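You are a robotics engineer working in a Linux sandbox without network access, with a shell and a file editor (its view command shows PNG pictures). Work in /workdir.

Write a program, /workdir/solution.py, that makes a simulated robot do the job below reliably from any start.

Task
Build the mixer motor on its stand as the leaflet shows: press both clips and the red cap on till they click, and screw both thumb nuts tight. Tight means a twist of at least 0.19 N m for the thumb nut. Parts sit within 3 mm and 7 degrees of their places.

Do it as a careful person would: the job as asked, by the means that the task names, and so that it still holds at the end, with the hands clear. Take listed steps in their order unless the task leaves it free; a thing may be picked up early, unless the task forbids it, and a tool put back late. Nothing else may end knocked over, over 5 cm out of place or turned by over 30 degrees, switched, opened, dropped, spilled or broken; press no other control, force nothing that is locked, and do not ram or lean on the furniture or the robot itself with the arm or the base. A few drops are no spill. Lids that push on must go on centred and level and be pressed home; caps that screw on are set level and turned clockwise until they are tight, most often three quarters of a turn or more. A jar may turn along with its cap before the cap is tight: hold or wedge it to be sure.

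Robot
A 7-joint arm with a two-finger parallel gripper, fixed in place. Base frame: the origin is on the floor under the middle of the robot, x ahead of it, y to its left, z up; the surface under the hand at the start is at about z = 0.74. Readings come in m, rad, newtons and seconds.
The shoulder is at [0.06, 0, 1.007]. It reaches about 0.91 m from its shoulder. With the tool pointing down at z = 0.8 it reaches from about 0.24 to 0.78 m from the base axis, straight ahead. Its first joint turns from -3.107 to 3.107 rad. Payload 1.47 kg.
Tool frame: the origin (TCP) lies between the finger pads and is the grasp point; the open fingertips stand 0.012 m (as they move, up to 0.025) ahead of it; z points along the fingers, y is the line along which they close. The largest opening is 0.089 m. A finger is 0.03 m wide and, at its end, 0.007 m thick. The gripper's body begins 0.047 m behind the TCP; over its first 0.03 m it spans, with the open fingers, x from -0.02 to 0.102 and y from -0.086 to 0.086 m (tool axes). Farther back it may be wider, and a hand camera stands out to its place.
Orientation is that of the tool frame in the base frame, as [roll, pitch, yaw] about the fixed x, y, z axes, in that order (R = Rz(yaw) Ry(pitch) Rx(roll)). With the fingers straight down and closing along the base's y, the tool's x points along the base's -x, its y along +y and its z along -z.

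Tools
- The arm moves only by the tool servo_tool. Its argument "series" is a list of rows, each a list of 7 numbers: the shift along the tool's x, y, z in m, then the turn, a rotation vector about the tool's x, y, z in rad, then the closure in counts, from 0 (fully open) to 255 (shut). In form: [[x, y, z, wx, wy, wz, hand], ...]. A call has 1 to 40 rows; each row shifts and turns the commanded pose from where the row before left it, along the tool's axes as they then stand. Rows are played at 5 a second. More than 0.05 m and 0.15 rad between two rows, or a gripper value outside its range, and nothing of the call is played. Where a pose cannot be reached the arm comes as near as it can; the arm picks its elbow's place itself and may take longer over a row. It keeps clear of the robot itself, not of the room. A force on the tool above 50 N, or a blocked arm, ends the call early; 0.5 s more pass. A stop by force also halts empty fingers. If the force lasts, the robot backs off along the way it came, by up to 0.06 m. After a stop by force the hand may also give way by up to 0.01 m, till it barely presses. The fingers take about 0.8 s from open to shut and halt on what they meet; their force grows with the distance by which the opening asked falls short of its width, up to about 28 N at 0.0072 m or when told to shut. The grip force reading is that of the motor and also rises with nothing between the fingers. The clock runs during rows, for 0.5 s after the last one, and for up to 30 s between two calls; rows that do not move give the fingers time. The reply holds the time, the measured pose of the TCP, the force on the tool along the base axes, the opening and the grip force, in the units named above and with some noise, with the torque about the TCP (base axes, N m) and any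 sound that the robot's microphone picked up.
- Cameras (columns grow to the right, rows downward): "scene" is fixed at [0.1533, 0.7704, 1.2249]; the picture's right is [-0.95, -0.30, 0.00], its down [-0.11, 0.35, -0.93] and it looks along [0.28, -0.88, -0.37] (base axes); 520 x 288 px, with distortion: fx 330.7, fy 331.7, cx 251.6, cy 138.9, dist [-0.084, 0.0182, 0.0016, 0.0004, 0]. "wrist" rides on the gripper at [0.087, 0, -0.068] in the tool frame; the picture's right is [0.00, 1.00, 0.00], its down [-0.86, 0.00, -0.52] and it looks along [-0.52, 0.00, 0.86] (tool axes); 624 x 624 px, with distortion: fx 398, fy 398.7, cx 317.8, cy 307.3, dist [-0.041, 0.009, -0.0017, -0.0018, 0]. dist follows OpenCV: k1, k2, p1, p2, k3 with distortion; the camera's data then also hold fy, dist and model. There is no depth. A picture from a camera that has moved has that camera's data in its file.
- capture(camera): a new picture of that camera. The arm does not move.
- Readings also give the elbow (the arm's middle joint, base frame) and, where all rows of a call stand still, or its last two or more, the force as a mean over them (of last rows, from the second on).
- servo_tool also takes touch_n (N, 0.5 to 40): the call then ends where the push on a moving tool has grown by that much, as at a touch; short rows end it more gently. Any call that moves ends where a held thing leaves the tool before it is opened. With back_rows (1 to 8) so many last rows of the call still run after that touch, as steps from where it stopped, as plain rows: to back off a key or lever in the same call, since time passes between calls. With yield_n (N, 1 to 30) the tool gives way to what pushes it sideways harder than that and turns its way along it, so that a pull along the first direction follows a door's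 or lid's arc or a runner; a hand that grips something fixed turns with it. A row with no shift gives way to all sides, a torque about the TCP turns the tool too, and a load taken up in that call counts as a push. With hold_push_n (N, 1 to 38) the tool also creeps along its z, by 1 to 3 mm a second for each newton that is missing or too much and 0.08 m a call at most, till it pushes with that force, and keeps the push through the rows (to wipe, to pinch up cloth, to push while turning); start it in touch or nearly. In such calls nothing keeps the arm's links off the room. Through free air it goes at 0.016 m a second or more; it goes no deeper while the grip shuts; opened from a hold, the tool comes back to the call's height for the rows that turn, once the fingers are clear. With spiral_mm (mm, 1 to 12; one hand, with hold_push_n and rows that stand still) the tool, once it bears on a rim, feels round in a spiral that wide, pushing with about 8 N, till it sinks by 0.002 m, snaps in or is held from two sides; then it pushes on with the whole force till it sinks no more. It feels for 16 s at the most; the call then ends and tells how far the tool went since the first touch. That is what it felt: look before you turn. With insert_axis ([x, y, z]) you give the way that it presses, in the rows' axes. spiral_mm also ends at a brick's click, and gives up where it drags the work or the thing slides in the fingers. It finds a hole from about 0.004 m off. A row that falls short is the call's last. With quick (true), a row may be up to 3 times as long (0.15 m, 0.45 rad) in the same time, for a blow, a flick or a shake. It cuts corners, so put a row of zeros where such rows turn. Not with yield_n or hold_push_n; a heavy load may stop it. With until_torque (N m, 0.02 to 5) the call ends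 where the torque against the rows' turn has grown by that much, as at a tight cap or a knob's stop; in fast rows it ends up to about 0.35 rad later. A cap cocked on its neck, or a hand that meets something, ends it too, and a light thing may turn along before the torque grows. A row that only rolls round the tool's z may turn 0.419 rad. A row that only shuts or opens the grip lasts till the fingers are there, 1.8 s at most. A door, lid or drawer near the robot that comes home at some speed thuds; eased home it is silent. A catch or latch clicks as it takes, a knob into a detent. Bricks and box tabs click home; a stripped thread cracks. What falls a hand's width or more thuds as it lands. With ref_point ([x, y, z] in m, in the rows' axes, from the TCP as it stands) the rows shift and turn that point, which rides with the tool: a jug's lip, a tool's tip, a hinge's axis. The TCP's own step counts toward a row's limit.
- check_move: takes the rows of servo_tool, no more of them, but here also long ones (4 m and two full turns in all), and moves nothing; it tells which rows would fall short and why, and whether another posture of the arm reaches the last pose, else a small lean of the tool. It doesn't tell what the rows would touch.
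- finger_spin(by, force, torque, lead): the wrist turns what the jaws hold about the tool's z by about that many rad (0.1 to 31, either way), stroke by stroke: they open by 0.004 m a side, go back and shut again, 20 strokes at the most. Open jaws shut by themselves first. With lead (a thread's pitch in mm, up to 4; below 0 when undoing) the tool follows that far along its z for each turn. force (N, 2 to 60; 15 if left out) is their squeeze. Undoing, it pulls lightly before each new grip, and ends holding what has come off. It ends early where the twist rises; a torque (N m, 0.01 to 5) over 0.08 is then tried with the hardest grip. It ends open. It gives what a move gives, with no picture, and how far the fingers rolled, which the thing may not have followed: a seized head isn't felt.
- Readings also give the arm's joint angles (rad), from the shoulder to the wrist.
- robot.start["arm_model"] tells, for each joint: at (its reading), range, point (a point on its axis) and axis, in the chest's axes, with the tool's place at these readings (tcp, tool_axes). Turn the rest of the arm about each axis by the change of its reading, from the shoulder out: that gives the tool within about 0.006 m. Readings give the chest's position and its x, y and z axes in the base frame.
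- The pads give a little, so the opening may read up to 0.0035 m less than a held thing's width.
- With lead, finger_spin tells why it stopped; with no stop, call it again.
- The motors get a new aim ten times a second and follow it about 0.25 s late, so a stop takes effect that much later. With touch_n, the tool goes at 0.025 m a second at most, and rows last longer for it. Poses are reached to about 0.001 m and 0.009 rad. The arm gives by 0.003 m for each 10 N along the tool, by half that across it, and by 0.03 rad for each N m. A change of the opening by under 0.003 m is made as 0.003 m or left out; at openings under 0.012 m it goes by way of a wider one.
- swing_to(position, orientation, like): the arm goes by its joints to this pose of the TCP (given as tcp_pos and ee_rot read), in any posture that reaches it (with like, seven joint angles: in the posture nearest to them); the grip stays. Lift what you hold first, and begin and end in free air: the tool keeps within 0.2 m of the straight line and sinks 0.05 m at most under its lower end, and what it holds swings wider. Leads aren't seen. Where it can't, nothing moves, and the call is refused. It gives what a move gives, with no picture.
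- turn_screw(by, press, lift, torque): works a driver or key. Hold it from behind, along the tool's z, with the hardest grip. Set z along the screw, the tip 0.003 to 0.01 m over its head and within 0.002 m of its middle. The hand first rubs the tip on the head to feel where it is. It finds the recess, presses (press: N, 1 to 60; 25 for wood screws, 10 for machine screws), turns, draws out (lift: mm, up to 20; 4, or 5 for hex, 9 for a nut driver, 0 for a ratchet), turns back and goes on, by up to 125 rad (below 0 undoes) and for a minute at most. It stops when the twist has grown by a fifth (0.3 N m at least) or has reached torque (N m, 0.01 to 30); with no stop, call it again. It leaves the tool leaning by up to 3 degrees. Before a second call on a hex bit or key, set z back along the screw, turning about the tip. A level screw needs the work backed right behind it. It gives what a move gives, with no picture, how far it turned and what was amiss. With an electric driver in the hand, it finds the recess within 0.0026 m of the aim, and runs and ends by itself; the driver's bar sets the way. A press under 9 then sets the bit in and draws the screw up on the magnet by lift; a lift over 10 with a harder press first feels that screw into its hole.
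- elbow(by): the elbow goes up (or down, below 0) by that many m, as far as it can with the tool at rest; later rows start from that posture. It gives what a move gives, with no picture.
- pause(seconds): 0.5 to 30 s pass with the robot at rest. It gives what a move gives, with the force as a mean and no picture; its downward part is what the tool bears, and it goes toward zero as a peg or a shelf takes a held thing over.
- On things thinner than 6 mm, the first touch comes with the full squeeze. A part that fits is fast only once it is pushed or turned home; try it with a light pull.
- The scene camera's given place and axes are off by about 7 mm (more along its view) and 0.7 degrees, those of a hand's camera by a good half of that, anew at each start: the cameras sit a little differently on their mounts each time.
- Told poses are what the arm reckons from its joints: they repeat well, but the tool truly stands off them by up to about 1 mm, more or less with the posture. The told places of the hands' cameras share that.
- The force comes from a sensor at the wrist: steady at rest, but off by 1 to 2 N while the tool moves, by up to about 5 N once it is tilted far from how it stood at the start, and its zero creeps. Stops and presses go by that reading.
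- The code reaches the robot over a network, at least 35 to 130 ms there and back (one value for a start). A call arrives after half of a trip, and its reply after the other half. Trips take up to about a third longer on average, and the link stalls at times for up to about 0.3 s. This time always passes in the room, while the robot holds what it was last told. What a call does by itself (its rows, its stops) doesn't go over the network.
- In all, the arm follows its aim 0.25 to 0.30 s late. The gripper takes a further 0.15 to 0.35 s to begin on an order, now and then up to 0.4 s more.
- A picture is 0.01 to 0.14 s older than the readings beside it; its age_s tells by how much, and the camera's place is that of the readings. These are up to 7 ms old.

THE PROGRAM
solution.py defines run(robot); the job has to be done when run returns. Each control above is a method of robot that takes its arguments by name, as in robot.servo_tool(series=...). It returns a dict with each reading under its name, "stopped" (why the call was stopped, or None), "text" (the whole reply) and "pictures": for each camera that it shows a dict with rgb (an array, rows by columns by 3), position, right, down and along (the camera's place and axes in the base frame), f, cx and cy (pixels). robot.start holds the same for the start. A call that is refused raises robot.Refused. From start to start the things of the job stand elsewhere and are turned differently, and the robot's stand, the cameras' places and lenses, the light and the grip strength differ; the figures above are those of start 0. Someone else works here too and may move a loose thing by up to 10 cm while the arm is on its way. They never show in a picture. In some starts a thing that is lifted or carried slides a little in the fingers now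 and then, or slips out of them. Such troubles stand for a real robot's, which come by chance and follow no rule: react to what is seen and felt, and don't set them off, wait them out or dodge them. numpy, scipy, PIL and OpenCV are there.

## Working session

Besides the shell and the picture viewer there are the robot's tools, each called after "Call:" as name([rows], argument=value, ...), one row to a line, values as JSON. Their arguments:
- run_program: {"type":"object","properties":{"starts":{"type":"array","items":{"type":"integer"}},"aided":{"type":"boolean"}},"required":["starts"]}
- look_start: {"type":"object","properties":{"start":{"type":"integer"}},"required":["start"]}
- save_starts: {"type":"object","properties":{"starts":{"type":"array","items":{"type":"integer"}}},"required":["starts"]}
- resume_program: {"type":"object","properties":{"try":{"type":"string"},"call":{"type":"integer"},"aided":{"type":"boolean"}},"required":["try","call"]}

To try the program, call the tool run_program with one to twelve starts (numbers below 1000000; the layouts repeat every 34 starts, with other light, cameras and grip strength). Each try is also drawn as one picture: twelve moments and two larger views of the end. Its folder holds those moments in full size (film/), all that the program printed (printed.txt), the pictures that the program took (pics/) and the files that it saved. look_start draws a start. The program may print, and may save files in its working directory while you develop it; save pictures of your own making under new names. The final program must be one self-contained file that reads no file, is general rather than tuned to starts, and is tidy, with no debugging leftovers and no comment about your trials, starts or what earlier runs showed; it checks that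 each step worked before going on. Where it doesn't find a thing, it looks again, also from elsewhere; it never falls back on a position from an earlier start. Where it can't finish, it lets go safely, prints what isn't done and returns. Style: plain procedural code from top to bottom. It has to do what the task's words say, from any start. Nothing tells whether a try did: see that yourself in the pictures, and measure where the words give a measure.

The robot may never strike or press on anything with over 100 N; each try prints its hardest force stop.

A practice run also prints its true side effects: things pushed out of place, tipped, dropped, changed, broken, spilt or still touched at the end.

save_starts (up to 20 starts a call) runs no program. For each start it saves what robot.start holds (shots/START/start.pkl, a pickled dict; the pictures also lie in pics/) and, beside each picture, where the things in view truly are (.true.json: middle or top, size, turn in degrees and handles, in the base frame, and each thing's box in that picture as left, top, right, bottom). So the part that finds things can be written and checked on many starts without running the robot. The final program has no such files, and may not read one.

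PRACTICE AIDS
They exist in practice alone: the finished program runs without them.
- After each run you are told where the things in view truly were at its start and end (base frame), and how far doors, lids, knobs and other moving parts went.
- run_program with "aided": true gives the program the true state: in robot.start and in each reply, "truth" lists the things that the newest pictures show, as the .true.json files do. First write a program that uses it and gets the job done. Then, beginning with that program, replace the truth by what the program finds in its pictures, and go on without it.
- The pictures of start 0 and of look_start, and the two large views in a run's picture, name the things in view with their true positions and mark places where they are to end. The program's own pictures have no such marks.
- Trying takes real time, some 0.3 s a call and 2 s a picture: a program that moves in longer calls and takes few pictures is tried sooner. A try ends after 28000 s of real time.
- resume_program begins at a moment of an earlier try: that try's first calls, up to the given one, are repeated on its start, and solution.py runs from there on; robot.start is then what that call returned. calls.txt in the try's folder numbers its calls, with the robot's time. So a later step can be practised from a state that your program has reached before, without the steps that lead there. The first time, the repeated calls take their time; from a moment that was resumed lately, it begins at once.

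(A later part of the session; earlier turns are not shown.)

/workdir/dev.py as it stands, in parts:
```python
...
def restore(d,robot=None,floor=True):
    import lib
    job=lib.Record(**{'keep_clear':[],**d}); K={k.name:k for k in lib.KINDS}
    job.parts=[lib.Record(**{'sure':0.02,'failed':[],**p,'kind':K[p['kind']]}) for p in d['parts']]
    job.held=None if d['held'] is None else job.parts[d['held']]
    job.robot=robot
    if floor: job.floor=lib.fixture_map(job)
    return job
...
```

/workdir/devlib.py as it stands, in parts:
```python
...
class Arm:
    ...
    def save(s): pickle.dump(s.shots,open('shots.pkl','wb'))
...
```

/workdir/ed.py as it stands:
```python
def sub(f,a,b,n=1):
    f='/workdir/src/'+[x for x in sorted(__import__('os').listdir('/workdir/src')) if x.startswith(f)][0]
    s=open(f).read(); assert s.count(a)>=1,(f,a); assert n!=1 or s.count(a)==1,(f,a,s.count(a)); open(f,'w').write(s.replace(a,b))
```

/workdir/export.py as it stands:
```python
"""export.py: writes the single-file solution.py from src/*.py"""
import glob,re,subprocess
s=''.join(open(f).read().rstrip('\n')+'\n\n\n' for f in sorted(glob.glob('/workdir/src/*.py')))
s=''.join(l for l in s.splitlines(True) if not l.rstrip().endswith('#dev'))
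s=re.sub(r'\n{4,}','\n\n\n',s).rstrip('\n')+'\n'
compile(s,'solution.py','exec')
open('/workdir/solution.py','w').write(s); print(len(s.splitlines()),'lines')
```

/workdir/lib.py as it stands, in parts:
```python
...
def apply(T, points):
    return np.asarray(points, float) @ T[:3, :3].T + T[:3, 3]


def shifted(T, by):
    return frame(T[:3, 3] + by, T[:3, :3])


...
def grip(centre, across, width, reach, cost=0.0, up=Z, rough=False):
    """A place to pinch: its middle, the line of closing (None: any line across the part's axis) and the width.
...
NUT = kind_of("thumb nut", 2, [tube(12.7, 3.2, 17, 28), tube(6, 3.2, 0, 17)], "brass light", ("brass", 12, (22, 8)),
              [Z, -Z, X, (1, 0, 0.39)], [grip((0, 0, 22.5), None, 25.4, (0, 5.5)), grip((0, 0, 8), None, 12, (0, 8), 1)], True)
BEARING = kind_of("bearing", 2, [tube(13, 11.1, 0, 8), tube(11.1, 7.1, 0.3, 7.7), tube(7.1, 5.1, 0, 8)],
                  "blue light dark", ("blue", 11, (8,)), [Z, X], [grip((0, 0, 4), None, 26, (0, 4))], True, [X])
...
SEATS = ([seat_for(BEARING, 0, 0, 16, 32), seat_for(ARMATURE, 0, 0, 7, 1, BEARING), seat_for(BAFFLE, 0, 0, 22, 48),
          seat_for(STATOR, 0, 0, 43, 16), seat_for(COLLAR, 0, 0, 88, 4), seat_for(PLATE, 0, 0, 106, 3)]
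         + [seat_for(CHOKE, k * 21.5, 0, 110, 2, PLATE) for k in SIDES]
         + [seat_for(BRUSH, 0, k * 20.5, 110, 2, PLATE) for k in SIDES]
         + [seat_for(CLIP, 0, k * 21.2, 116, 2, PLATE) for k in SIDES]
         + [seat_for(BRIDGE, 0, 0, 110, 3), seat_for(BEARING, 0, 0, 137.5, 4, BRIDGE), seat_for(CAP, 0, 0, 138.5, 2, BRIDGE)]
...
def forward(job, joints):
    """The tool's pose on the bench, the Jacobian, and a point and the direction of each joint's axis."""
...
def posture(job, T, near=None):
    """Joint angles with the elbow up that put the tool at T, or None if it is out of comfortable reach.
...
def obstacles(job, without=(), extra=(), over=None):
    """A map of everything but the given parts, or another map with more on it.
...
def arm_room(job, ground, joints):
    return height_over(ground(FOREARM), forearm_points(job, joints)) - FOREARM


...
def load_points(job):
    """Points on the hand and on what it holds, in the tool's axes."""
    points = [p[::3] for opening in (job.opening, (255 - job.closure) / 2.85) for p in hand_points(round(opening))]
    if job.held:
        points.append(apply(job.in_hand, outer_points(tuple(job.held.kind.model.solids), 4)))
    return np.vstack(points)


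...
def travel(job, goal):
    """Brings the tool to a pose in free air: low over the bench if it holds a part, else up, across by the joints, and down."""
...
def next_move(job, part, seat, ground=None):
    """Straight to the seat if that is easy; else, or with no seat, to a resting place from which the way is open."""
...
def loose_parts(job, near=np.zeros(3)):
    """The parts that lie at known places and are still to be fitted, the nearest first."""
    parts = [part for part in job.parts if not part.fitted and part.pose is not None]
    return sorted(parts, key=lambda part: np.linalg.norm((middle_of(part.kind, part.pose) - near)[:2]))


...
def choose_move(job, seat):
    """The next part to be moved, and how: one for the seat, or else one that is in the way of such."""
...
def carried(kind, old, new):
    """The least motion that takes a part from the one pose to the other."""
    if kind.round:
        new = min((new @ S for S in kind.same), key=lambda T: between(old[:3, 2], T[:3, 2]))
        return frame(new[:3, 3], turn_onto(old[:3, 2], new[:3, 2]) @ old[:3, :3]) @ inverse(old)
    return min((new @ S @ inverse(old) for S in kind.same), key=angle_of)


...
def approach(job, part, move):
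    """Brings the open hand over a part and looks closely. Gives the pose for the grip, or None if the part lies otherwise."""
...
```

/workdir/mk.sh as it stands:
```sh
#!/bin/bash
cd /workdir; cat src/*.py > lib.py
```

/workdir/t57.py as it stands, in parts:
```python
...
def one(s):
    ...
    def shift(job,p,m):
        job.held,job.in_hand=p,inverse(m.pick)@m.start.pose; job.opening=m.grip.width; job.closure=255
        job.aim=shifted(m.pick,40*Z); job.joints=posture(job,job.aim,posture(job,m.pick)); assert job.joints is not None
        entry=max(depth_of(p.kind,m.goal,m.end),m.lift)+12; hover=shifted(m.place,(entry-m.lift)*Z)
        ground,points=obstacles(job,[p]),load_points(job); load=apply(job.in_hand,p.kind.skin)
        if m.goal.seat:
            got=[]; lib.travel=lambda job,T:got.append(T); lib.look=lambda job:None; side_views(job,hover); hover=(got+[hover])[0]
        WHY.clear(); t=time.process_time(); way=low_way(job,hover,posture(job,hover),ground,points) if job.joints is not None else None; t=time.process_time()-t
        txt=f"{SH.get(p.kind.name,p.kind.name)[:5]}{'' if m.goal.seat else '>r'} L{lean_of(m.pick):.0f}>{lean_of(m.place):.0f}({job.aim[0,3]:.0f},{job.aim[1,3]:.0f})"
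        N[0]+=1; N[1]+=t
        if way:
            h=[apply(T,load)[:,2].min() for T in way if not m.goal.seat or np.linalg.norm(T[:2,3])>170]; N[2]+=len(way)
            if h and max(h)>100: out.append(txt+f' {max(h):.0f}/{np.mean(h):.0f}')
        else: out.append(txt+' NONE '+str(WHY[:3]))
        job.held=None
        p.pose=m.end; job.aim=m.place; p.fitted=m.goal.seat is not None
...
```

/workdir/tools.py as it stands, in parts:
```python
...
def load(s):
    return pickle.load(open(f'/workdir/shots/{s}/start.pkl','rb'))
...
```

```bash
cd /workdir && python t51.py 2>&1 | grep ^031 | cut -c1-200; grep -A64 "checkpoint 10" runs/031_start210/printed.txt | cut -c1-200 | sed 's/  */ /g' | grep -v "refit\|host"
```

```text
031_start205 choke grip [-249.  146.   34.] before [-249.  146.   75.] servo_tool after [-241.  -57.   78.]  [[-232.0, -16.0, 18.0]] 17
031_start210 brush grip [-406. -147.   34.] before [-406. -147.   73.] servo_tool after [-163. -121.   78.]  [[-220.0, -119.0, 18.0]] 11
031_start210 clip grip [-236.   25.   36.] before [-236.   25.   76.] servo_tool after [ 30. -72. 210.] thud  11
031_start210 clip grip [-261.  -69.   37.] before [-261.  -68.   77.] servo_tool after [-276.  -31.  188.]  [[-224.0, -162.0, 9.0]] 11
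031_start210 clip grip [-272.  -51.   36.] before [-272.  -51.   76.] servo_tool after [-42. -72. 147.] thud [[-72.0, -56.0, 7.0]] 11
031_start211 air baffle grip [ 116. -166.   40.] before [ 115. -166.   80.] servo_tool after [-124.  -93.   93.]  [[-127.0, -106.0, 25.0]] 17
031_start211 choke grip [-128.  -14.   44.] before [-128.  -14.   84.] servo_tool after [-74. -30. 217.] thud [[-60.0, -14.0, 11.0]] 17
031_start225 thumb nut grip [-105.   -0.   50.] before [-105.   -0.   50.] servo_tool after [-105.   -0.   91.]  [[-104.0, 6.0, 22.0]] 17
031_start225 thumb nut grip [-106.    1.   49.] before [-107.    0.   89.] servo_tool after [-59. -56. 192.] thud [[-218.0, -99.0, 25.0]] 17
== checkpoint 10 at call 301
[301 450s] PLAN clip 2.0 w 17.6 lean 0 0 lift 0.0 seat
[311 463s] grip 17.7 17.6 27.6 [-0.2 0.4 0. ] [ 0.05 -0.1 0.12]
[312 464s] carry [76, 72, 72, 72, 72, 72, 72, 72, 72, 72, 72, 71, 71, 106, 152, 210]
 [313] servo_tool {'heard': 'thud'}
Trying again: the clip has slipped.
 [314] pause {'heard': 'thud'}
 [315] servo_tool {'stopped in row 1': 'the held thing left the tool; the commanded pose is now the measured one'}
[322 482s] find clip [] []
[335 497s] find clip [0.3 0. 0. ] []
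[335 497s] PLAN clip 13.27 w 13 lean 50 40 lift 0.49 [-272.43 -41.97 18.37]
[345 517s] grip 12.9 13 28.2 [ 0. -0.2 0.7] [0.44 0.38 0.15]
[346 519s] carry [74, 74, 74, 82, 90, 101, 107, 108, 104, 97, 89, 81, 78, 79, 82]
[349 528s] hold 0.5 0.0 [-0.39 -0.19 0.15] [-0.16 0.01] T[-1.3,1.5,-1.3] tilt90
[351 530s] set -0.2 True [-0.37 0.1 ] [-272.82 -41.91 19.24]
[353 533s] PLAN clip 13.92 w 13 lean 55 35 lift 0.33 [-270. -48. 9.57]
[367 551s] grip 13.3 13 27.9 [0.2 0.2 0.1] [ 0.52 -0.51 -0.07]
[368 552s] carry [77, 188, 176, 156, 139, 127, 120, 118, 121, 129, 143, 163, 188, 188]
 [369] servo_tool {'stopped in row 8': 'the held thing left the tool; the commanded pose is now the measured one'}
Trying again: the clip has slipped.
[376 564s] find clip [0.72 0. 0. 0. 0. 0. ] [[-224.0, -162.0, 9.0]]
[388 579s] find clip [0. 0. 0.] []
[388 579s] PLAN clip 20.11 w 13 lean 40 50 lift 4.61 [-270. -48. 9.67]
[398 596s] grip 13.3 13 27.6 [ 0.1 0.6 -0.3] [-0.3 -0.01 -0.34]
[399 597s] carry [79, 79, 191, 177, 155, 139, 129, 126, 128, 137, 151, 169, 191, 191]
[403 608s] hold 0.49 0.0 [-0.63 0.16 -0.26] [-0.04 0.05] T[0.2,-1.9,3.1] tilt2
[405 610s] set -0.53 True [ 0.25 -0.46] [-269.63 -48.4 13.47]
[407 613s] PLAN clip 2.23 w 17.6 lean 0 0 lift 0.0 seat
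[419 626s] grip 17.7 17.6 27.8 [0.2 0.5 0.6] [-0.44 -0.37 0.1 ]
[420 628s] carry [76, 72, 72, 72, 72, 72, 72, 72, 72, 72, 71, 71, 97, 118, 152, 210]
 [421] servo_tool {'heard': 'thud', 'stopped in row 30': 'the held thing left the tool; the commanded pose is now the measured one'}
Trying again: the clip has slipped.
[432 647s] find clip [0.7] [[-72.0, -56.0, 7.0]]
[445 662s] find clip [0.27 0. ] []
[445 662s] PLAN clip 13.72 w 13 lean 50 40 lift 0.49 [-272.43 -41.97 18.58]
[456 683s] grip 12.9 13 27.9 [0.5 0. 0.3] [ 0.51 0.23 -0.1 ]
[457 684s] carry [73, 73, 73, 73, 86, 87, 88, 87, 85, 83, 80, 79, 79, 81, 86, 86]
[462 695s] hold 0.37 0.45 [ 0.5 -0.12 0.07] [-0.07 0.07] T[0.1,-0.7,0.1] tilt89
[464 697s] set -0.6 True [0.53 0.23] [-271.96 -41.84 18.69]
[466 699s] PLAN clip 13.92 w 13 lean 55 35 lift 0.33 [-270. -48. 9.78]
[477 717s] grip 13.3 13 28.7 [-1. 0.4 2.8] [-0.43 -0.43 0.83]
[478 718s] carry [76, 187, 176, 156, 140, 128, 120, 118, 121, 130, 144, 163, 187, 187]
[482 729s] hold 0.75 0.0 [-0.22 0.14 0.18] [-0.15 0.02] T[-1.2,2.1,-0.3]
[484 731s] set -0.09 True [ 0.4 -0.42] [-269.61 -48.52 9.77]
[486 734s] PLAN clip 2.19 w 17.6 lean 0 0 lift 0.0 seat
[497 746s] grip 17.7 17.6 27.5 [ 0.1 0. -0.3] [ 0.51 -0.36 0.09]
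[498 747s] carry [75, 71, 71, 71, 71, 71, 71, 71, 71, 71, 71, 71, 71, 106, 152, 210]
[504 759s] hold 0.62 0.0 [-1.08 -0.08 -0.42] [-0.02 -0.07] T[-0.2,1.1,-0.3] tilt1
```

```bash
cd /workdir && export OMP_NUM_THREADS=1; python - <<'EOF'
from lib import *; import dev,pickle,lib
np.set_printoptions(suppress=True,precision=2,linewidth=200)
for n,kind in ((77,BEARING),(46,NUT)):
    d=pickle.load(open(f'runs/031_start204/v/{n}.pkl','rb')); job=dev.restore(d['job'])
    seat=SEATS[0]
    if kind is BEARING: part,m=choose_move(job,seat)
    else:
        part=loose_parts(job,np.array([105,-43,0]))[0]; m=next_move(job,part,None)
    print(part.kind.name,m.pick[:3,3],m.pick[:3,2],'now',job.joints)
    q=posture(job,m.pick); print('pick',q)
    for h in (10,25,40,55,70): print(h,posture(job,shifted(m.pick,h*Z)),posture(job,shifted(m.pick,h*Z),q))
EOF
```

```text
bearing [-251.15 -189.22   28.52] [ 0.38  0.66 -0.64] now [ 0.89 -0.04  0.07  2.87 -1.39  0.89  2.72]
pick [ 1.09  0.58  0.    2.81  1.41 -0.89  0.33]
10 [ 1.09  0.54  0.    2.82  1.44 -0.88  0.28] [ 1.09  0.54  0.    2.82  1.44 -0.88  0.28]
25 None [ 1.1   0.47  0.    2.83  1.5  -0.87  0.2 ]
40 None [ 1.1   0.4   0.    2.83  1.55 -0.87  0.11]
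55 None [ 1.1   0.33  0.    2.82  1.61 -0.87  0.02]
70 None [ 1.1   0.26  0.    2.82  1.67 -0.88 -0.08]
thumb nut [117.09 -30.83  40.12] [-0.45 -0.45 -0.77] now [-0.65  1.09 -0.02  0.66  0.1   2.09  0.14]
pick [-0.62  1.26  0.    0.62  0.12  1.95  0.17]
10 [-0.62  1.25  0.    0.61  0.12  1.97  0.18] [-0.62  1.25  0.    0.61  0.12  1.97  0.18]
25 [-0.62  1.23  0.    0.59  0.12  2.    0.18] [-0.62  1.24  0.    0.59  0.12  2.    0.18]
40 [-0.62  1.23  0.    0.56  0.12  2.04  0.18] [-0.62  1.23  0.    0.56  0.12  2.04  0.18]
55 None [-0.62  1.24  0.    0.5   0.12  2.09  0.19]
70 None None
```

```bash
cd /workdir && export OMP_NUM_THREADS=1; python - <<'EOF'
from ed import sub
sub('40','''def travel(job, goal):
    """Brings the tool to a pose in free air: low over the bench if it holds a part, else up, across by the joints, and down."""
    ground, points = obstacles(job, [job.held]), load_points(job)
''','''def travel(job, goal, below=None):
    """Brings the tool to a pose in free air, in a posture from which it can go on to the pose below.

    With a part it keeps low over the bench; else it goes up, across by the joints, and down.
    """
    ground, points = obstacles(job, [job.held]), load_points(job)
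    below = goal if below is None else below
''')
sub('40','for T in (start, high, goal)):','for T in (start, high, goal, below)):')
sub('40','''    last = posture(job, goal)
    if last is None:''','''    last = posture(job, goal, posture(job, below))
    if last is None:''')
sub('40','''def turning(job, spot, ends, ground, points):
    """Poses, as low as may be, by which the joints bring the hand round at a spot from one end's posture to the other's."""
''','''def kept_at(job, joints, place):
    """A posture with the same wrist joints that has the TCP at a place."""
    joints, free = joints.copy(), [0, 1, 3]
    for _ in range(5):
        T, J, _, _ = forward(job, joints)
        J = J[:3, free]
        joints[free] += np.linalg.solve(J.T @ J + 1000 * np.eye(3), J.T @ (place - T[:3, 3]))
    return joints


def turning(job, spot, ends, ground, points):
    """Poses, as low as may be, by which the hand comes round at a spot from one end's posture to the other's."""
''')
sub('40','''        way = np.linspace(first, last, 2 + int(np.abs(last - first).max() * 8))
        poses =''','''        way = [kept_at(job, q, place) for q in np.linspace(first, last, 2 + int(np.abs(last - first).max() * 8))]
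        poses =''')
sub('40','''            return poses if all(arm_room(job, ground, q) > 5 for q in way) else []''','''            return poses if all(0.5 < q[3] < 2.9 and arm_room(job, ground, q) > 5 for q in way) else []''')
sub('70','''            travel(job, carried(kind, start, part.pose) @ hover)
''','''            part.failed.append(move.pick)
            travel(job, *(carried(kind, start, part.pose) @ T for T in (hover, move.pick)))
            part.failed.pop()
''')
sub('70','''        travel(job, hover)
        if not move.grip.rough:''','''        travel(job, hover, move.place)
        if not move.grip.rough:''')
sub('70','''            travel(job, shifted(T, 30 * Z))''','''            travel(job, shifted(T, 30 * Z), T)''')
sub('70','''            travel(job, shifted(job.taken_at, 45 * Z))''','''            travel(job, shifted(job.taken_at, 45 * Z), job.taken_at)''') if 0 else None
sub('80','''travel(job, shifted(job.taken_at, 45 * Z))''','''travel(job, shifted(job.taken_at, 45 * Z), job.taken_at)''')
EOF
./mk.sh; sed -i 's/max(h)>100/max(h)>90/' t57.py; time WHY=1 python t57.py 0 6 14 21 30 18 19 22
```

```text
0: n19 t0.5 w29 beari L50>50(-262,-190) 145/92
6: n19 t0.5 w28 
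14: n18 t0.5 w24 beari L50>50(67,-174) 145/145 | clip L10>10(-290,185) 118/71
21: n19 t0.6 w33 beari L50>50(-242,-83) 145/145
30: n20 t0.5 w27 beari>r L10>10(61,67) 145/82 | beari L50>50(-187,-110) 145/87
18: n17 t0.4 w25 
19: n17 t0.4 w24 beari L50>50(-249,201) 151/131
22: n18 t0.6 w32 
real	3m1.973s
user	5m49.227s
sys	0m0.449s
```

```bash
cd /workdir && export OMP_NUM_THREADS=1; python - <<'EOF'
from lib import *; import pickle,glob
seen={}
for f in sorted(glob.glob('runs/031_start210/v/*.pkl'),key=lambda f:int(f.split('/')[-1][:-4])):
    n=int(f.split('/')[-1][:-4])
    if n<314: continue
    d=pickle.load(open(f,'rb'))
    for t in d['truth']:
        if 'clip' in t['name']:
            p=tuple((apply(d['job']['from_base'],np.array(t['centre'])*1000)/5).round().astype(int)*5); seen.setdefault(p,[]).append(n)
for p,ns in seen.items(): print([int(x) for x in p],ns[0],ns[-1],len(ns))
EOF
sed -n '313,315p' runs/031_start210/log.txt | cut -c1-170
```

```text
[-405, 15, 5] 318 342 10
[45, -445, -685] 335 686 7
[-270, -50, 30] 349 482 3
[-270, -45, 20] 359 364 2
[-225, -160, 10] 374 395 10
[-270, -50, 35] 403 403 1
[-270, -50, 15] 413 416 2
[-70, -55, 5] 428 453 10
[-270, -50, 20] 472 474 2
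[-270, -45, 15] 491 494 2
[30, -70, 190] 501 501 1
[0, -25, 145] 504 504 1
[0, -20, 125] 520 747 75
[313] servo_tool 36  t=472.3 rt=831 p=[0.4512, 0.2318, 0.9498] F=[0.5, 1.0, -0.1] M=[-0.14, 0.05, 0.01] w=0.0119 g=1.5 q=[0.48, -0.028, 0.054, 2.122, 0.002, 1.052, -0.251
[314] pause  {'seconds': 1} t=473.9 rt=832 p=[0.4512, 0.2318, 0.9493] F=[0.2, 0.9, -0.2] M=[-0.12, 0.02, 0.0] w=0.0 g=22.6 q=[0.48, -0.026, 0.054, 2.122, 0.0, 1.051, -0.2
[315] servo_tool 1  t=474.4 rt=833 p=[0.4512, 0.2318, 0.9493] F=[0.2, 0.7, -0.2] M=[-0.11, 0.02, 0.01] w=0.0 g=22.2 q=[0.48, -0.026, 0.054, 2.122, 0.0, 1.051, -0.251] {'m
```

```bash
cd /workdir && grep -n "PLAN brush \|refit\|hold\|inspect" runs/031_start205/printed.txt | awk -F'[][]' '{print $2}' | awk '$1>245 && $1<320{printf $1" "}'; python see.py 031_start205 253:brush-:16 256:brush-:16 263:brush-:16 272:brush-:16 274:brush-:16 293:brush-:22 2>&1 | tail -1; ls runs/031_start205/v | sort -n | awk -F. '$1>248 && $1<320{printf $1" "}'
```

```text
249 249 253 256 264 268 273 276 286 293 293 296 299 310 318 FileNotFoundError: [Errno 2] No such file or directory: '/workdir/runs/031_start205/v/263.pkl'
249 253 256 264 273 276 283 286 291 293 296 299 307 310 315 318 
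```

```bash
cd /workdir && python see.py 031_start205 253:brush-:16 256:brush-:16 264:brush-:16 273:brush-:16 276:brush-:16 318:brush-:30 2>&1 | tail -1; python -c "
from PIL import Image; import numpy as np
a=np.array(Image.open('/workdir/tmp/see.png').convert('RGB')).astype(float); Image.fromarray((255*(a/255)**0.55).astype('uint8')).resize((900,600)).save('/workdir/tmp/see.png')"
```

```text
(no output)
```

View /workdir/tmp/see.png

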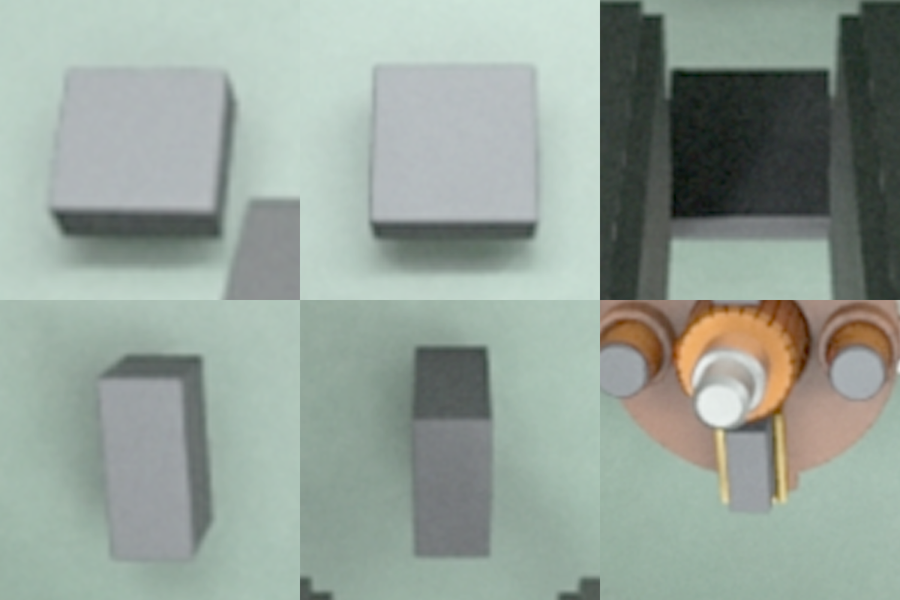

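```bash
cd /workdir
cat > lint.py <<'EOF'
import ast,sys,collections
src=open('solution.py').read(); tree=ast.parse(src)
loads=collections.Counter(n.id for n in ast.walk(tree) if isinstance(n,ast.Name) and isinstance(n.ctx,ast.Load))
attrs=collections.Counter(n.attr for n in ast.walk(tree) if isinstance(n,ast.Attribute) and isinstance(n.ctx,ast.Load))
for n in tree.body:
    names=[n.name] if isinstance(n,ast.FunctionDef) else [x.id for t in n.targets for x in ast.walk(t) if isinstance(x,ast.Name)] if isinstance(n,ast.Assign) else [(a.asname or a.name) for a in n.names] if isinstance(n,(ast.Import,ast.ImportFrom)) else []
    for x in names:
        if not loads[x] and x!='run': print('unused global',x)
    if isinstance(n,ast.FunctionDef):
        L={x.id for x in ast.walk(n) if isinstance(x,ast.Name) and isinstance(x.ctx,ast.Load)}
        S={x.id for x in ast.walk(n) if isinstance(x,ast.Name) and isinstance(x.ctx,ast.Store)}|{a.arg for a in n.args.args}
        for x in S-L-{'_'}: print('unused local',n.name,x)
for n in ast.walk(tree):
    if isinstance(n,ast.Call) and getattr(n.func,'id','')=='Record':
        for k in n.keywords:
            if k.arg and not attrs[k.arg]: print('unused field',k.arg)
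import builtins
G={x for n in tree.body for x in ([n.name] if isinstance(n,ast.FunctionDef) else [y.id for y in ast.walk(n) if isinstance(y,ast.Name) and isinstance(y.ctx,ast.Store)]+[(a.asname or a.name) for a in getattr(n,'names',[])])}|set(dir(builtins))
for n in tree.body:
    if isinstance(n,ast.FunctionDef):
        S={x.id for x in ast.walk(n) if isinstance(x,ast.Name) and isinstance(x.ctx,ast.Store)}|{a.arg for a in ast.walk(n) if isinstance(a,ast.arg)}|{f.name for f in ast.walk(n) if isinstance(f,(ast.FunctionDef,ast.ExceptHandler))}
        for x in {x.id for x in ast.walk(n) if isinstance(x,ast.Name)}-S-G: print('UNDEFINED',n.name,x)
W=int(sys.argv[1]) if sys.argv[1:] else 130
for i,l in enumerate(src.split('\n'),1):
    if len(l)>W: print(i,len(l),l.strip()[:200])
print(len(src.split('\n')),'lines')
EOF
python export.py; python lint.py; head -40 solution.py
```

```text
2111 lines
unused global on_level
unused global lean_of
270 135 anchor=Z * (anchor or top / 2), colours=colours.split(), stray=stray, spot=spot, grips=grips, round=round_, turns={},
317 147 CHOKE = kind_of("choke", 2, [tube(5.3, 0, 2, 16), tube(4.9, 0, 0, 18)], "copper brown dark light", ("copper brown dark light", 6.5, (10,)), [Z, X],
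320 159 [grip((0, 0, 8), X, 8, (8.4, 8)), grip((0, 0, 8), Y, 16.8, (4, 8), 1), grip((0, 0, 8), Z, 16, (4, 8), 3, Y)], flips=[Z, X, Y], stray=["light"])
360 134 tone=cv2.GaussianBlur(np.sqrt(rgb.astype(np.float32) + 12) * 20, (0, 0), 0.7), blockers=[], colours=None, fields={})
808 137 if all(height_over(ground(beside), apply(forward(job, q)[0], points)) > below and arm_room(job, ground, q) > 5 for q in way):
982 136 worth = [unblocked(v, ball).mean() ** 2 / np.linalg.norm(v.pose[:3, 3] - centre) * (unblocked(v, ball).mean() > 0.4) for v in shown]
1130 132 and np.mean(hidden(kind.model.solids, apply(inverse(other), mine), apply(inverse(other), T[:3, 3] + 9999 * Z))) < 0.3
1294 131 job = Record(robot=robot, arm=arm, from_base=frame(-MAT_HEIGHT * Z), closure=0, held=None, parts=[], lost_at=[], keep_clear=[],
1336 132 if all_found(job) and not any(p.kind is kind and p.doubts > 1 for p in loose_parts(job)) or not near and not missing(job, kind):
1343 140 ((-70, -40, 0), [(-320, 200), (-230, 220), (-250, -50), (-80, 30), (80, 30), (250, -50), (270, 220), (350, 200)])):
1422 134 return room, np.array([least(opened[::2], where.bare(2)), least(opened[::2], where.bare(4)), least(rest[::2], where.bare(8)) - 8])
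1526 140 if leans[i] > (1 if screwed else 66) or abs(turned[i, 2, 1]) > 0.3 or plain[i] + 1 > limit or pinch.grip.rough and not level[i]:
1532 143 costs = plain[i] + pinch.costs + lift * (5 / (goal.fall + 2) + BOUNCE_COST * (kind is BEARING)) + MARGIN_COSTS @ (ample + lift < 0)
1575 138 for R, steady in sorted(rests, key=lambda rest: round(tilt_of(kind, frame(R=rest[0]))))[kind is ARMATURE:1 if upright_only else None]:
1700 138 so, otherwise = (fit(BRUSH.model, T, [view], (1, 1, 1, 0, 0, 3), (4, 3, 2, 2), pivot=BRUSH.middle)[1] for T in (part.pose, other))
1752 133 if distance < 2.5 and angle < 4 or hand_room(site(job, part, part.pose), pick, move.grip.width, move.gap, np.zeros(3))[0] > -1.5:
1802 147 starts = [shifted(about @ frame(R=rot(Y, angle)) @ inverse(about) @ T, 4 * down) for angle in (0, -3, 3, -6, 6, -10, 10, -15, 15, -21, 21)]
1803 133 slid = best_of([T] + [S for _, S in sweep(kind.model, starts, shown, 6, 0.5, 1.0, [down])[:3]], (1.5, 0.3, 1.5, 0.5, 4, 0.7))
2112 lines
"""Builds the mixer motor on its stand. Lengths are in millimetres, angles in degrees."""
import functools
import itertools
from types import SimpleNamespace as Record

import cv2
import numpy as np
from scipy.optimize import least_squares
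from scipy.spatial.transform import Rotation

# ---------------------------------------------------------------- poses and solids

X, Y, Z = np.eye(3)
DOWN = np.diag([-1.0, 1.0, -1.0])


def unit(v):
    return v / np.maximum(np.linalg.norm(v, axis=-1, keepdims=True), 1e-12)


def rot(axis, degrees):
    return cv2.Rodrigues(unit(np.asarray(axis, float)) * np.radians(degrees))[0]


def rotvec(R):
    return Rotation.from_matrix(R).as_rotvec()


def angle_of(R):
    return np.degrees(np.arccos(np.clip((np.trace(R[:3, :3]) - 1) / 2, -1, 1)))


def between(a, b):
    return np.degrees(np.arccos(np.clip(unit(a) @ unit(b), -1, 1)))


def turn_onto(a, b):
    """The shortest rotation that takes direction a to direction b."""
    axis = np.cross(a, b)
    if np.linalg.norm(axis) < 1e-9:
```

```bash
cd /workdir && cat src/10_geometry.py | sed -n '42,185p'; sed -n '1,58p' src/20_models.py
```

```text
    return rot(axis, between(a, b))


def frame(p=(0, 0, 0), R=None):
    T = np.eye(4)
    T[:3, 3] = p
    if R is not None:
        T[:3, :3] = R
    return T


def inverse(T):
    return frame(-T[:3, :3].T @ T[:3, 3], T[:3, :3].T)


def apply(T, points):
    return np.asarray(points, float) @ T[:3, :3].T + T[:3, 3]


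def shifted(T, by):
    return frame(T[:3, 3] + by, T[:3, :3])


def heading(v):
    return np.degrees(np.arctan2(v[1], v[0]))


def box(x0, x1, y0, y1, z0, z1):
    return "box", (min(x0, x1), max(x0, x1), min(y0, y1), max(y0, y1), z0, z1)


def tube(outer, inner, z0, z1, x=0.0, y=0.0):
    return "tube", (x, y, outer, inner, z0, z1)


def distance_to(solids, P):
    """Signed distance of points from a union of solids."""
    best = np.full(P.shape[:-1], np.inf)
    x, y, z = P[..., 0], P[..., 1], P[..., 2]
    for kind, (a, b, c, d, z0, z1) in solids:
        dz = np.maximum(z0 - z, z - z1)
        if kind == "box":
            dx, dy = np.maximum(a - x, x - b), np.maximum(c - y, y - d)
        else:
            r = np.hypot(x - a, y - b)
            dx = dy = np.maximum(r - c, d - r) if d else r - c
        far = np.maximum(dx, 0) ** 2 + np.maximum(dz, 0) ** 2
        if kind == "box":
            far = far + np.maximum(dy, 0) ** 2
        best = np.minimum(best, np.sqrt(far) + np.minimum(np.maximum(np.maximum(dx, dy), dz), 0))
    return best


def hidden(solids, P, eye, skin=0.12):
    """Tells for each point whether a solid stands between it and the eye."""
    D = eye - P
    D = np.where(np.abs(D) < 1e-9, 1e-9, D)
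    cut = np.zeros(len(P), bool)

    def slab(axis, low, high):
        s, t = (low + skin - P[:, axis]) / D[:, axis], (high - skin - P[:, axis]) / D[:, axis]
        return np.minimum(s, t), np.maximum(s, t)

    def disc(x, y, radius):
        px, py = P[:, 0] - x, P[:, 1] - y
        square = D[:, 0] ** 2 + D[:, 1] ** 2
        middle = -(px * D[:, 0] + py * D[:, 1]) / square
        half = np.sqrt(np.maximum(middle ** 2 - (px ** 2 + py ** 2 - radius ** 2) / square, 0))
        return middle - half, middle + half

    for kind, (a, b, c, d, z0, z1) in solids:
        spans = [slab(2, z0, z1)] + ([slab(0, a, b), slab(1, c, d)] if kind == "box" else [disc(a, b, c - skin)])
        enter = np.maximum(np.max([s[0] for s in spans], 0), 0)
        leave = np.minimum(np.min([s[1] for s in spans], 0), 1)
        meets = enter < leave
        if kind == "tube" and d:
            bore = disc(a, b, d + skin)
            meets &= (enter < bore[0]) | (leave > bore[1])
        cut |= meets
    return cut


def sharp_edges(solids, step):
    """Points on the edges of a union of solids, with the edges' directions."""
    points, ways = [], []
    for kind, (a, b, c, d, z0, z1) in solids:
        if kind == "box":
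            limits = np.array([[a, b], [c, d], [z0, z1]])
            for axis, i, j in itertools.product(range(3), range(2), range(2)):
                n = max(int((limits[axis, 1] - limits[axis, 0]) / step), 1)
                P = np.zeros((n, 3))
                P[:, axis] = np.interp((np.arange(n) + 0.5) / n, [0, 1], limits[axis])
                P[:, axis - 1], P[:, axis - 2] = limits[axis - 1, i], limits[axis - 2, j]
                points.append(P)
                ways.append(np.tile(np.eye(3)[axis], (n, 1)))
        else:
            for radius, z in itertools.product((c, d) if d else (c,), (z0, z1)):
                t = np.linspace(0, 2 * np.pi, 4 * max(int(1.57 * radius / step), 3), endpoint=False)
                points.append(np.c_[a + radius * np.cos(t), b + radius * np.sin(t), z + 0 * t])
                ways.append(np.c_[-np.sin(t), np.cos(t), 0 * t])
    P, W = np.vstack(points), np.vstack(ways)
    u = np.where(np.abs(W[:, 2:]) > 0.5, X, Z)
    v = np.cross(W, u)
    filled = sum(distance_to(solids, P + 0.15 * (i * u + j * v)) < 0 for i in (-1, 1) for j in (-1, 1))
    keep = filled % 2 == 1
    return P[keep], W[keep]


def flanks(solids, eye, step):
    """Points on the lines along which round solids turn away from the eye."""
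    points = [np.zeros((0, 3))]
    for kind, (x, y, radius, _, z0, z1) in solids:
        away = np.hypot(eye[0] - x, eye[1] - y)
        if kind == "tube" and away > 1.05 * radius and z1 - z0 >= step:
            n = int((z1 - z0) / step)
            z = z0 + (np.arange(n) + 0.5) / n * (z1 - z0)
            for side in (-1, 1):
                t = np.arctan2(eye[1] - y, eye[0] - x) + side * np.arccos(radius / away)
                points.append(np.c_[x + radius * np.cos(t) + 0 * z, y + radius * np.sin(t) + 0 * z, z])
    return np.vstack(points)


def skin_points(solids, step):
    """Points spread over the surface of a union of solids."""
    points = []
    for kind, (a, b, c, d, z0, z1) in solids:
        def spread(low, high):
            return np.linspace(low, high, int((high - low) / step) + 2)
        if kind == "box":
            points.append(np.stack(np.meshgrid(spread(a, b), spread(c, d), spread(z0, z1)), -1).reshape(-1, 3))
        else:
            for radius in spread(d, c):
                t, z = np.meshgrid(np.linspace(0, 2 * np.pi, int(6.3 * radius / step) + 6)[1:], spread(z0, z1))
                points.append(np.c_[a + radius * np.cos(t.ravel()), b + radius * np.sin(t.ravel()), z.ravel()])
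    P = np.vstack(points)
    return P[distance_to(solids, P) > -0.2]


def shape(solids, step, soft=()):
    """A model for fitting. Soft solids take up room, but have no clear edges."""
    points, ways = sharp_edges(solids, step)
    return Record(solids=solids + list(soft), edged=solids, step=step, points=points, ways=ways)


# ---------------------------------------------------------------- shapes of the fixtures, the hand and the parts
# Bench axes: the origin is on the mat under the stand's middle, x runs through the studs, y toward the leaflet.

MAT_HEIGHT = 740.0
STUD, STUD_TOP = 38.0, 148.0
THREAD = 8.0
TWISTS = (0.25, 0.215)  # N m: that to which a nut is tightened, and the least that will do if the fingers slip first
SIDES = (-1, 1)

STAND = shape(
    [box(-65, 65, -45, 45, 0, 6), tube(32, 14, 6, 22), tube(14, 5.4, 6, 16)]
    + [s for k in SIDES for s in (box(k * 29, k * 46, -8, 8, 6, 22), tube(2.9, 0, 22, STUD_TOP, k * STUD))]
    + [tube(4.3, 0, 6, 10, i * 56, j * 36) for i in SIDES for j in SIDES], 2.5)
LABEL = box(-35, 35, -45, -31, 0, 6.3)
BOARD = shape([box(-130, 130, -110, 110, 0, 9), tube(17, 5.3, 9, 27, 85, 62),
               tube(2.5, 0, 9, 18, -95.3, 70), tube(2.5, 0, 9, 18, -35.3, 70)], 4)
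LEAFLET = [box(-210, 210, 0, 300, -200, 0)]
LEAFLET_FOOT = Record(solids=[], edged=[], step=5, ways=np.array(([X] * 50 + [Y] * 60) * 2), points=np.array(
    [p for margin in (0, 7.5) for p in [(x, margin, 0) for x in range(-196, 200, 8)]
     + [(k * (210 - margin), y, 0) for k in SIDES for y in range(10, 250, 8)]], float))
BOARD_NEAR = frame((-245, -35, 0))
LEAFLET_NEAR = frame((20, 92.4, 6.3), rot(X, 60))
MAT_LOW, MAT_HIGH = np.array([-440.0, -205.0]), np.array([440.0, 292.0])

BODY = [box(-21, 27, -50, 50, -75, -47), box(-31, 31, -51, 51, -115, -75), box(-38, 38, -48, 48, -152, -115),
        box(-56, -28, -18, 18, -124, -78), box(68, 107, -15, 15, -100, -63), box(30, 75, -7, 7, -130, -88),
        tube(39, 0, -200, -150), box(-11, 11, -57, -35, -181, -158)]


def tip_ahead(opening):
    """How far the fingertips stand ahead of the TCP; they swing on 55 mm links."""
    return np.sqrt(55 ** 2 - (opening / 2 - 9) ** 2) - 29.9


def fingers(opening):
    y, z = opening / 2, tip_ahead(opening)
    return [s for k in SIDES for s in (box(-15, 15, k * y, k * (y + 6.5), z - 19, z),
                                       box(-15.5, 15.5, k * y, k * (y + 11.5), z - 42, z - 19))]


def linkage(opening):
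    y, z = opening / 2, tip_ahead(opening)
    swing = np.arcsin((y - 9) / 55) + 0.515
    corner_y, corner_z = 36 + 54.4 * np.sin(swing), 54.4 * np.cos(swing) - 91
    return [s for k in SIDES for s in (box(-16, 16, k * y, k * (y + 22), z - 53, z - 39),
                                       box(-16, 16, k * (y + 5), k * (y + 34), z - 70, z - 49),
                                       box(-8, 8, k * 35, k * corner_y, corner_z - 20, corner_z + 14))]


def ears(z0, z1):
    return [s for k in SIDES for s in (tube(7, 3.3, z0, z1, k * STUD), box(k * 28.5, k * 32, -4, 4, z0, z1))]


def grip(centre, across, width, reach, cost=0.0, up=Z, rough=False):
    """A place to pinch: its middle, the line of closing (None: any line across the part's axis) and the width.

    reach gives the half sizes of the faces that the pads may touch, across and along the direction up.
    In a rough grip the part may turn as the fingers shut.
```

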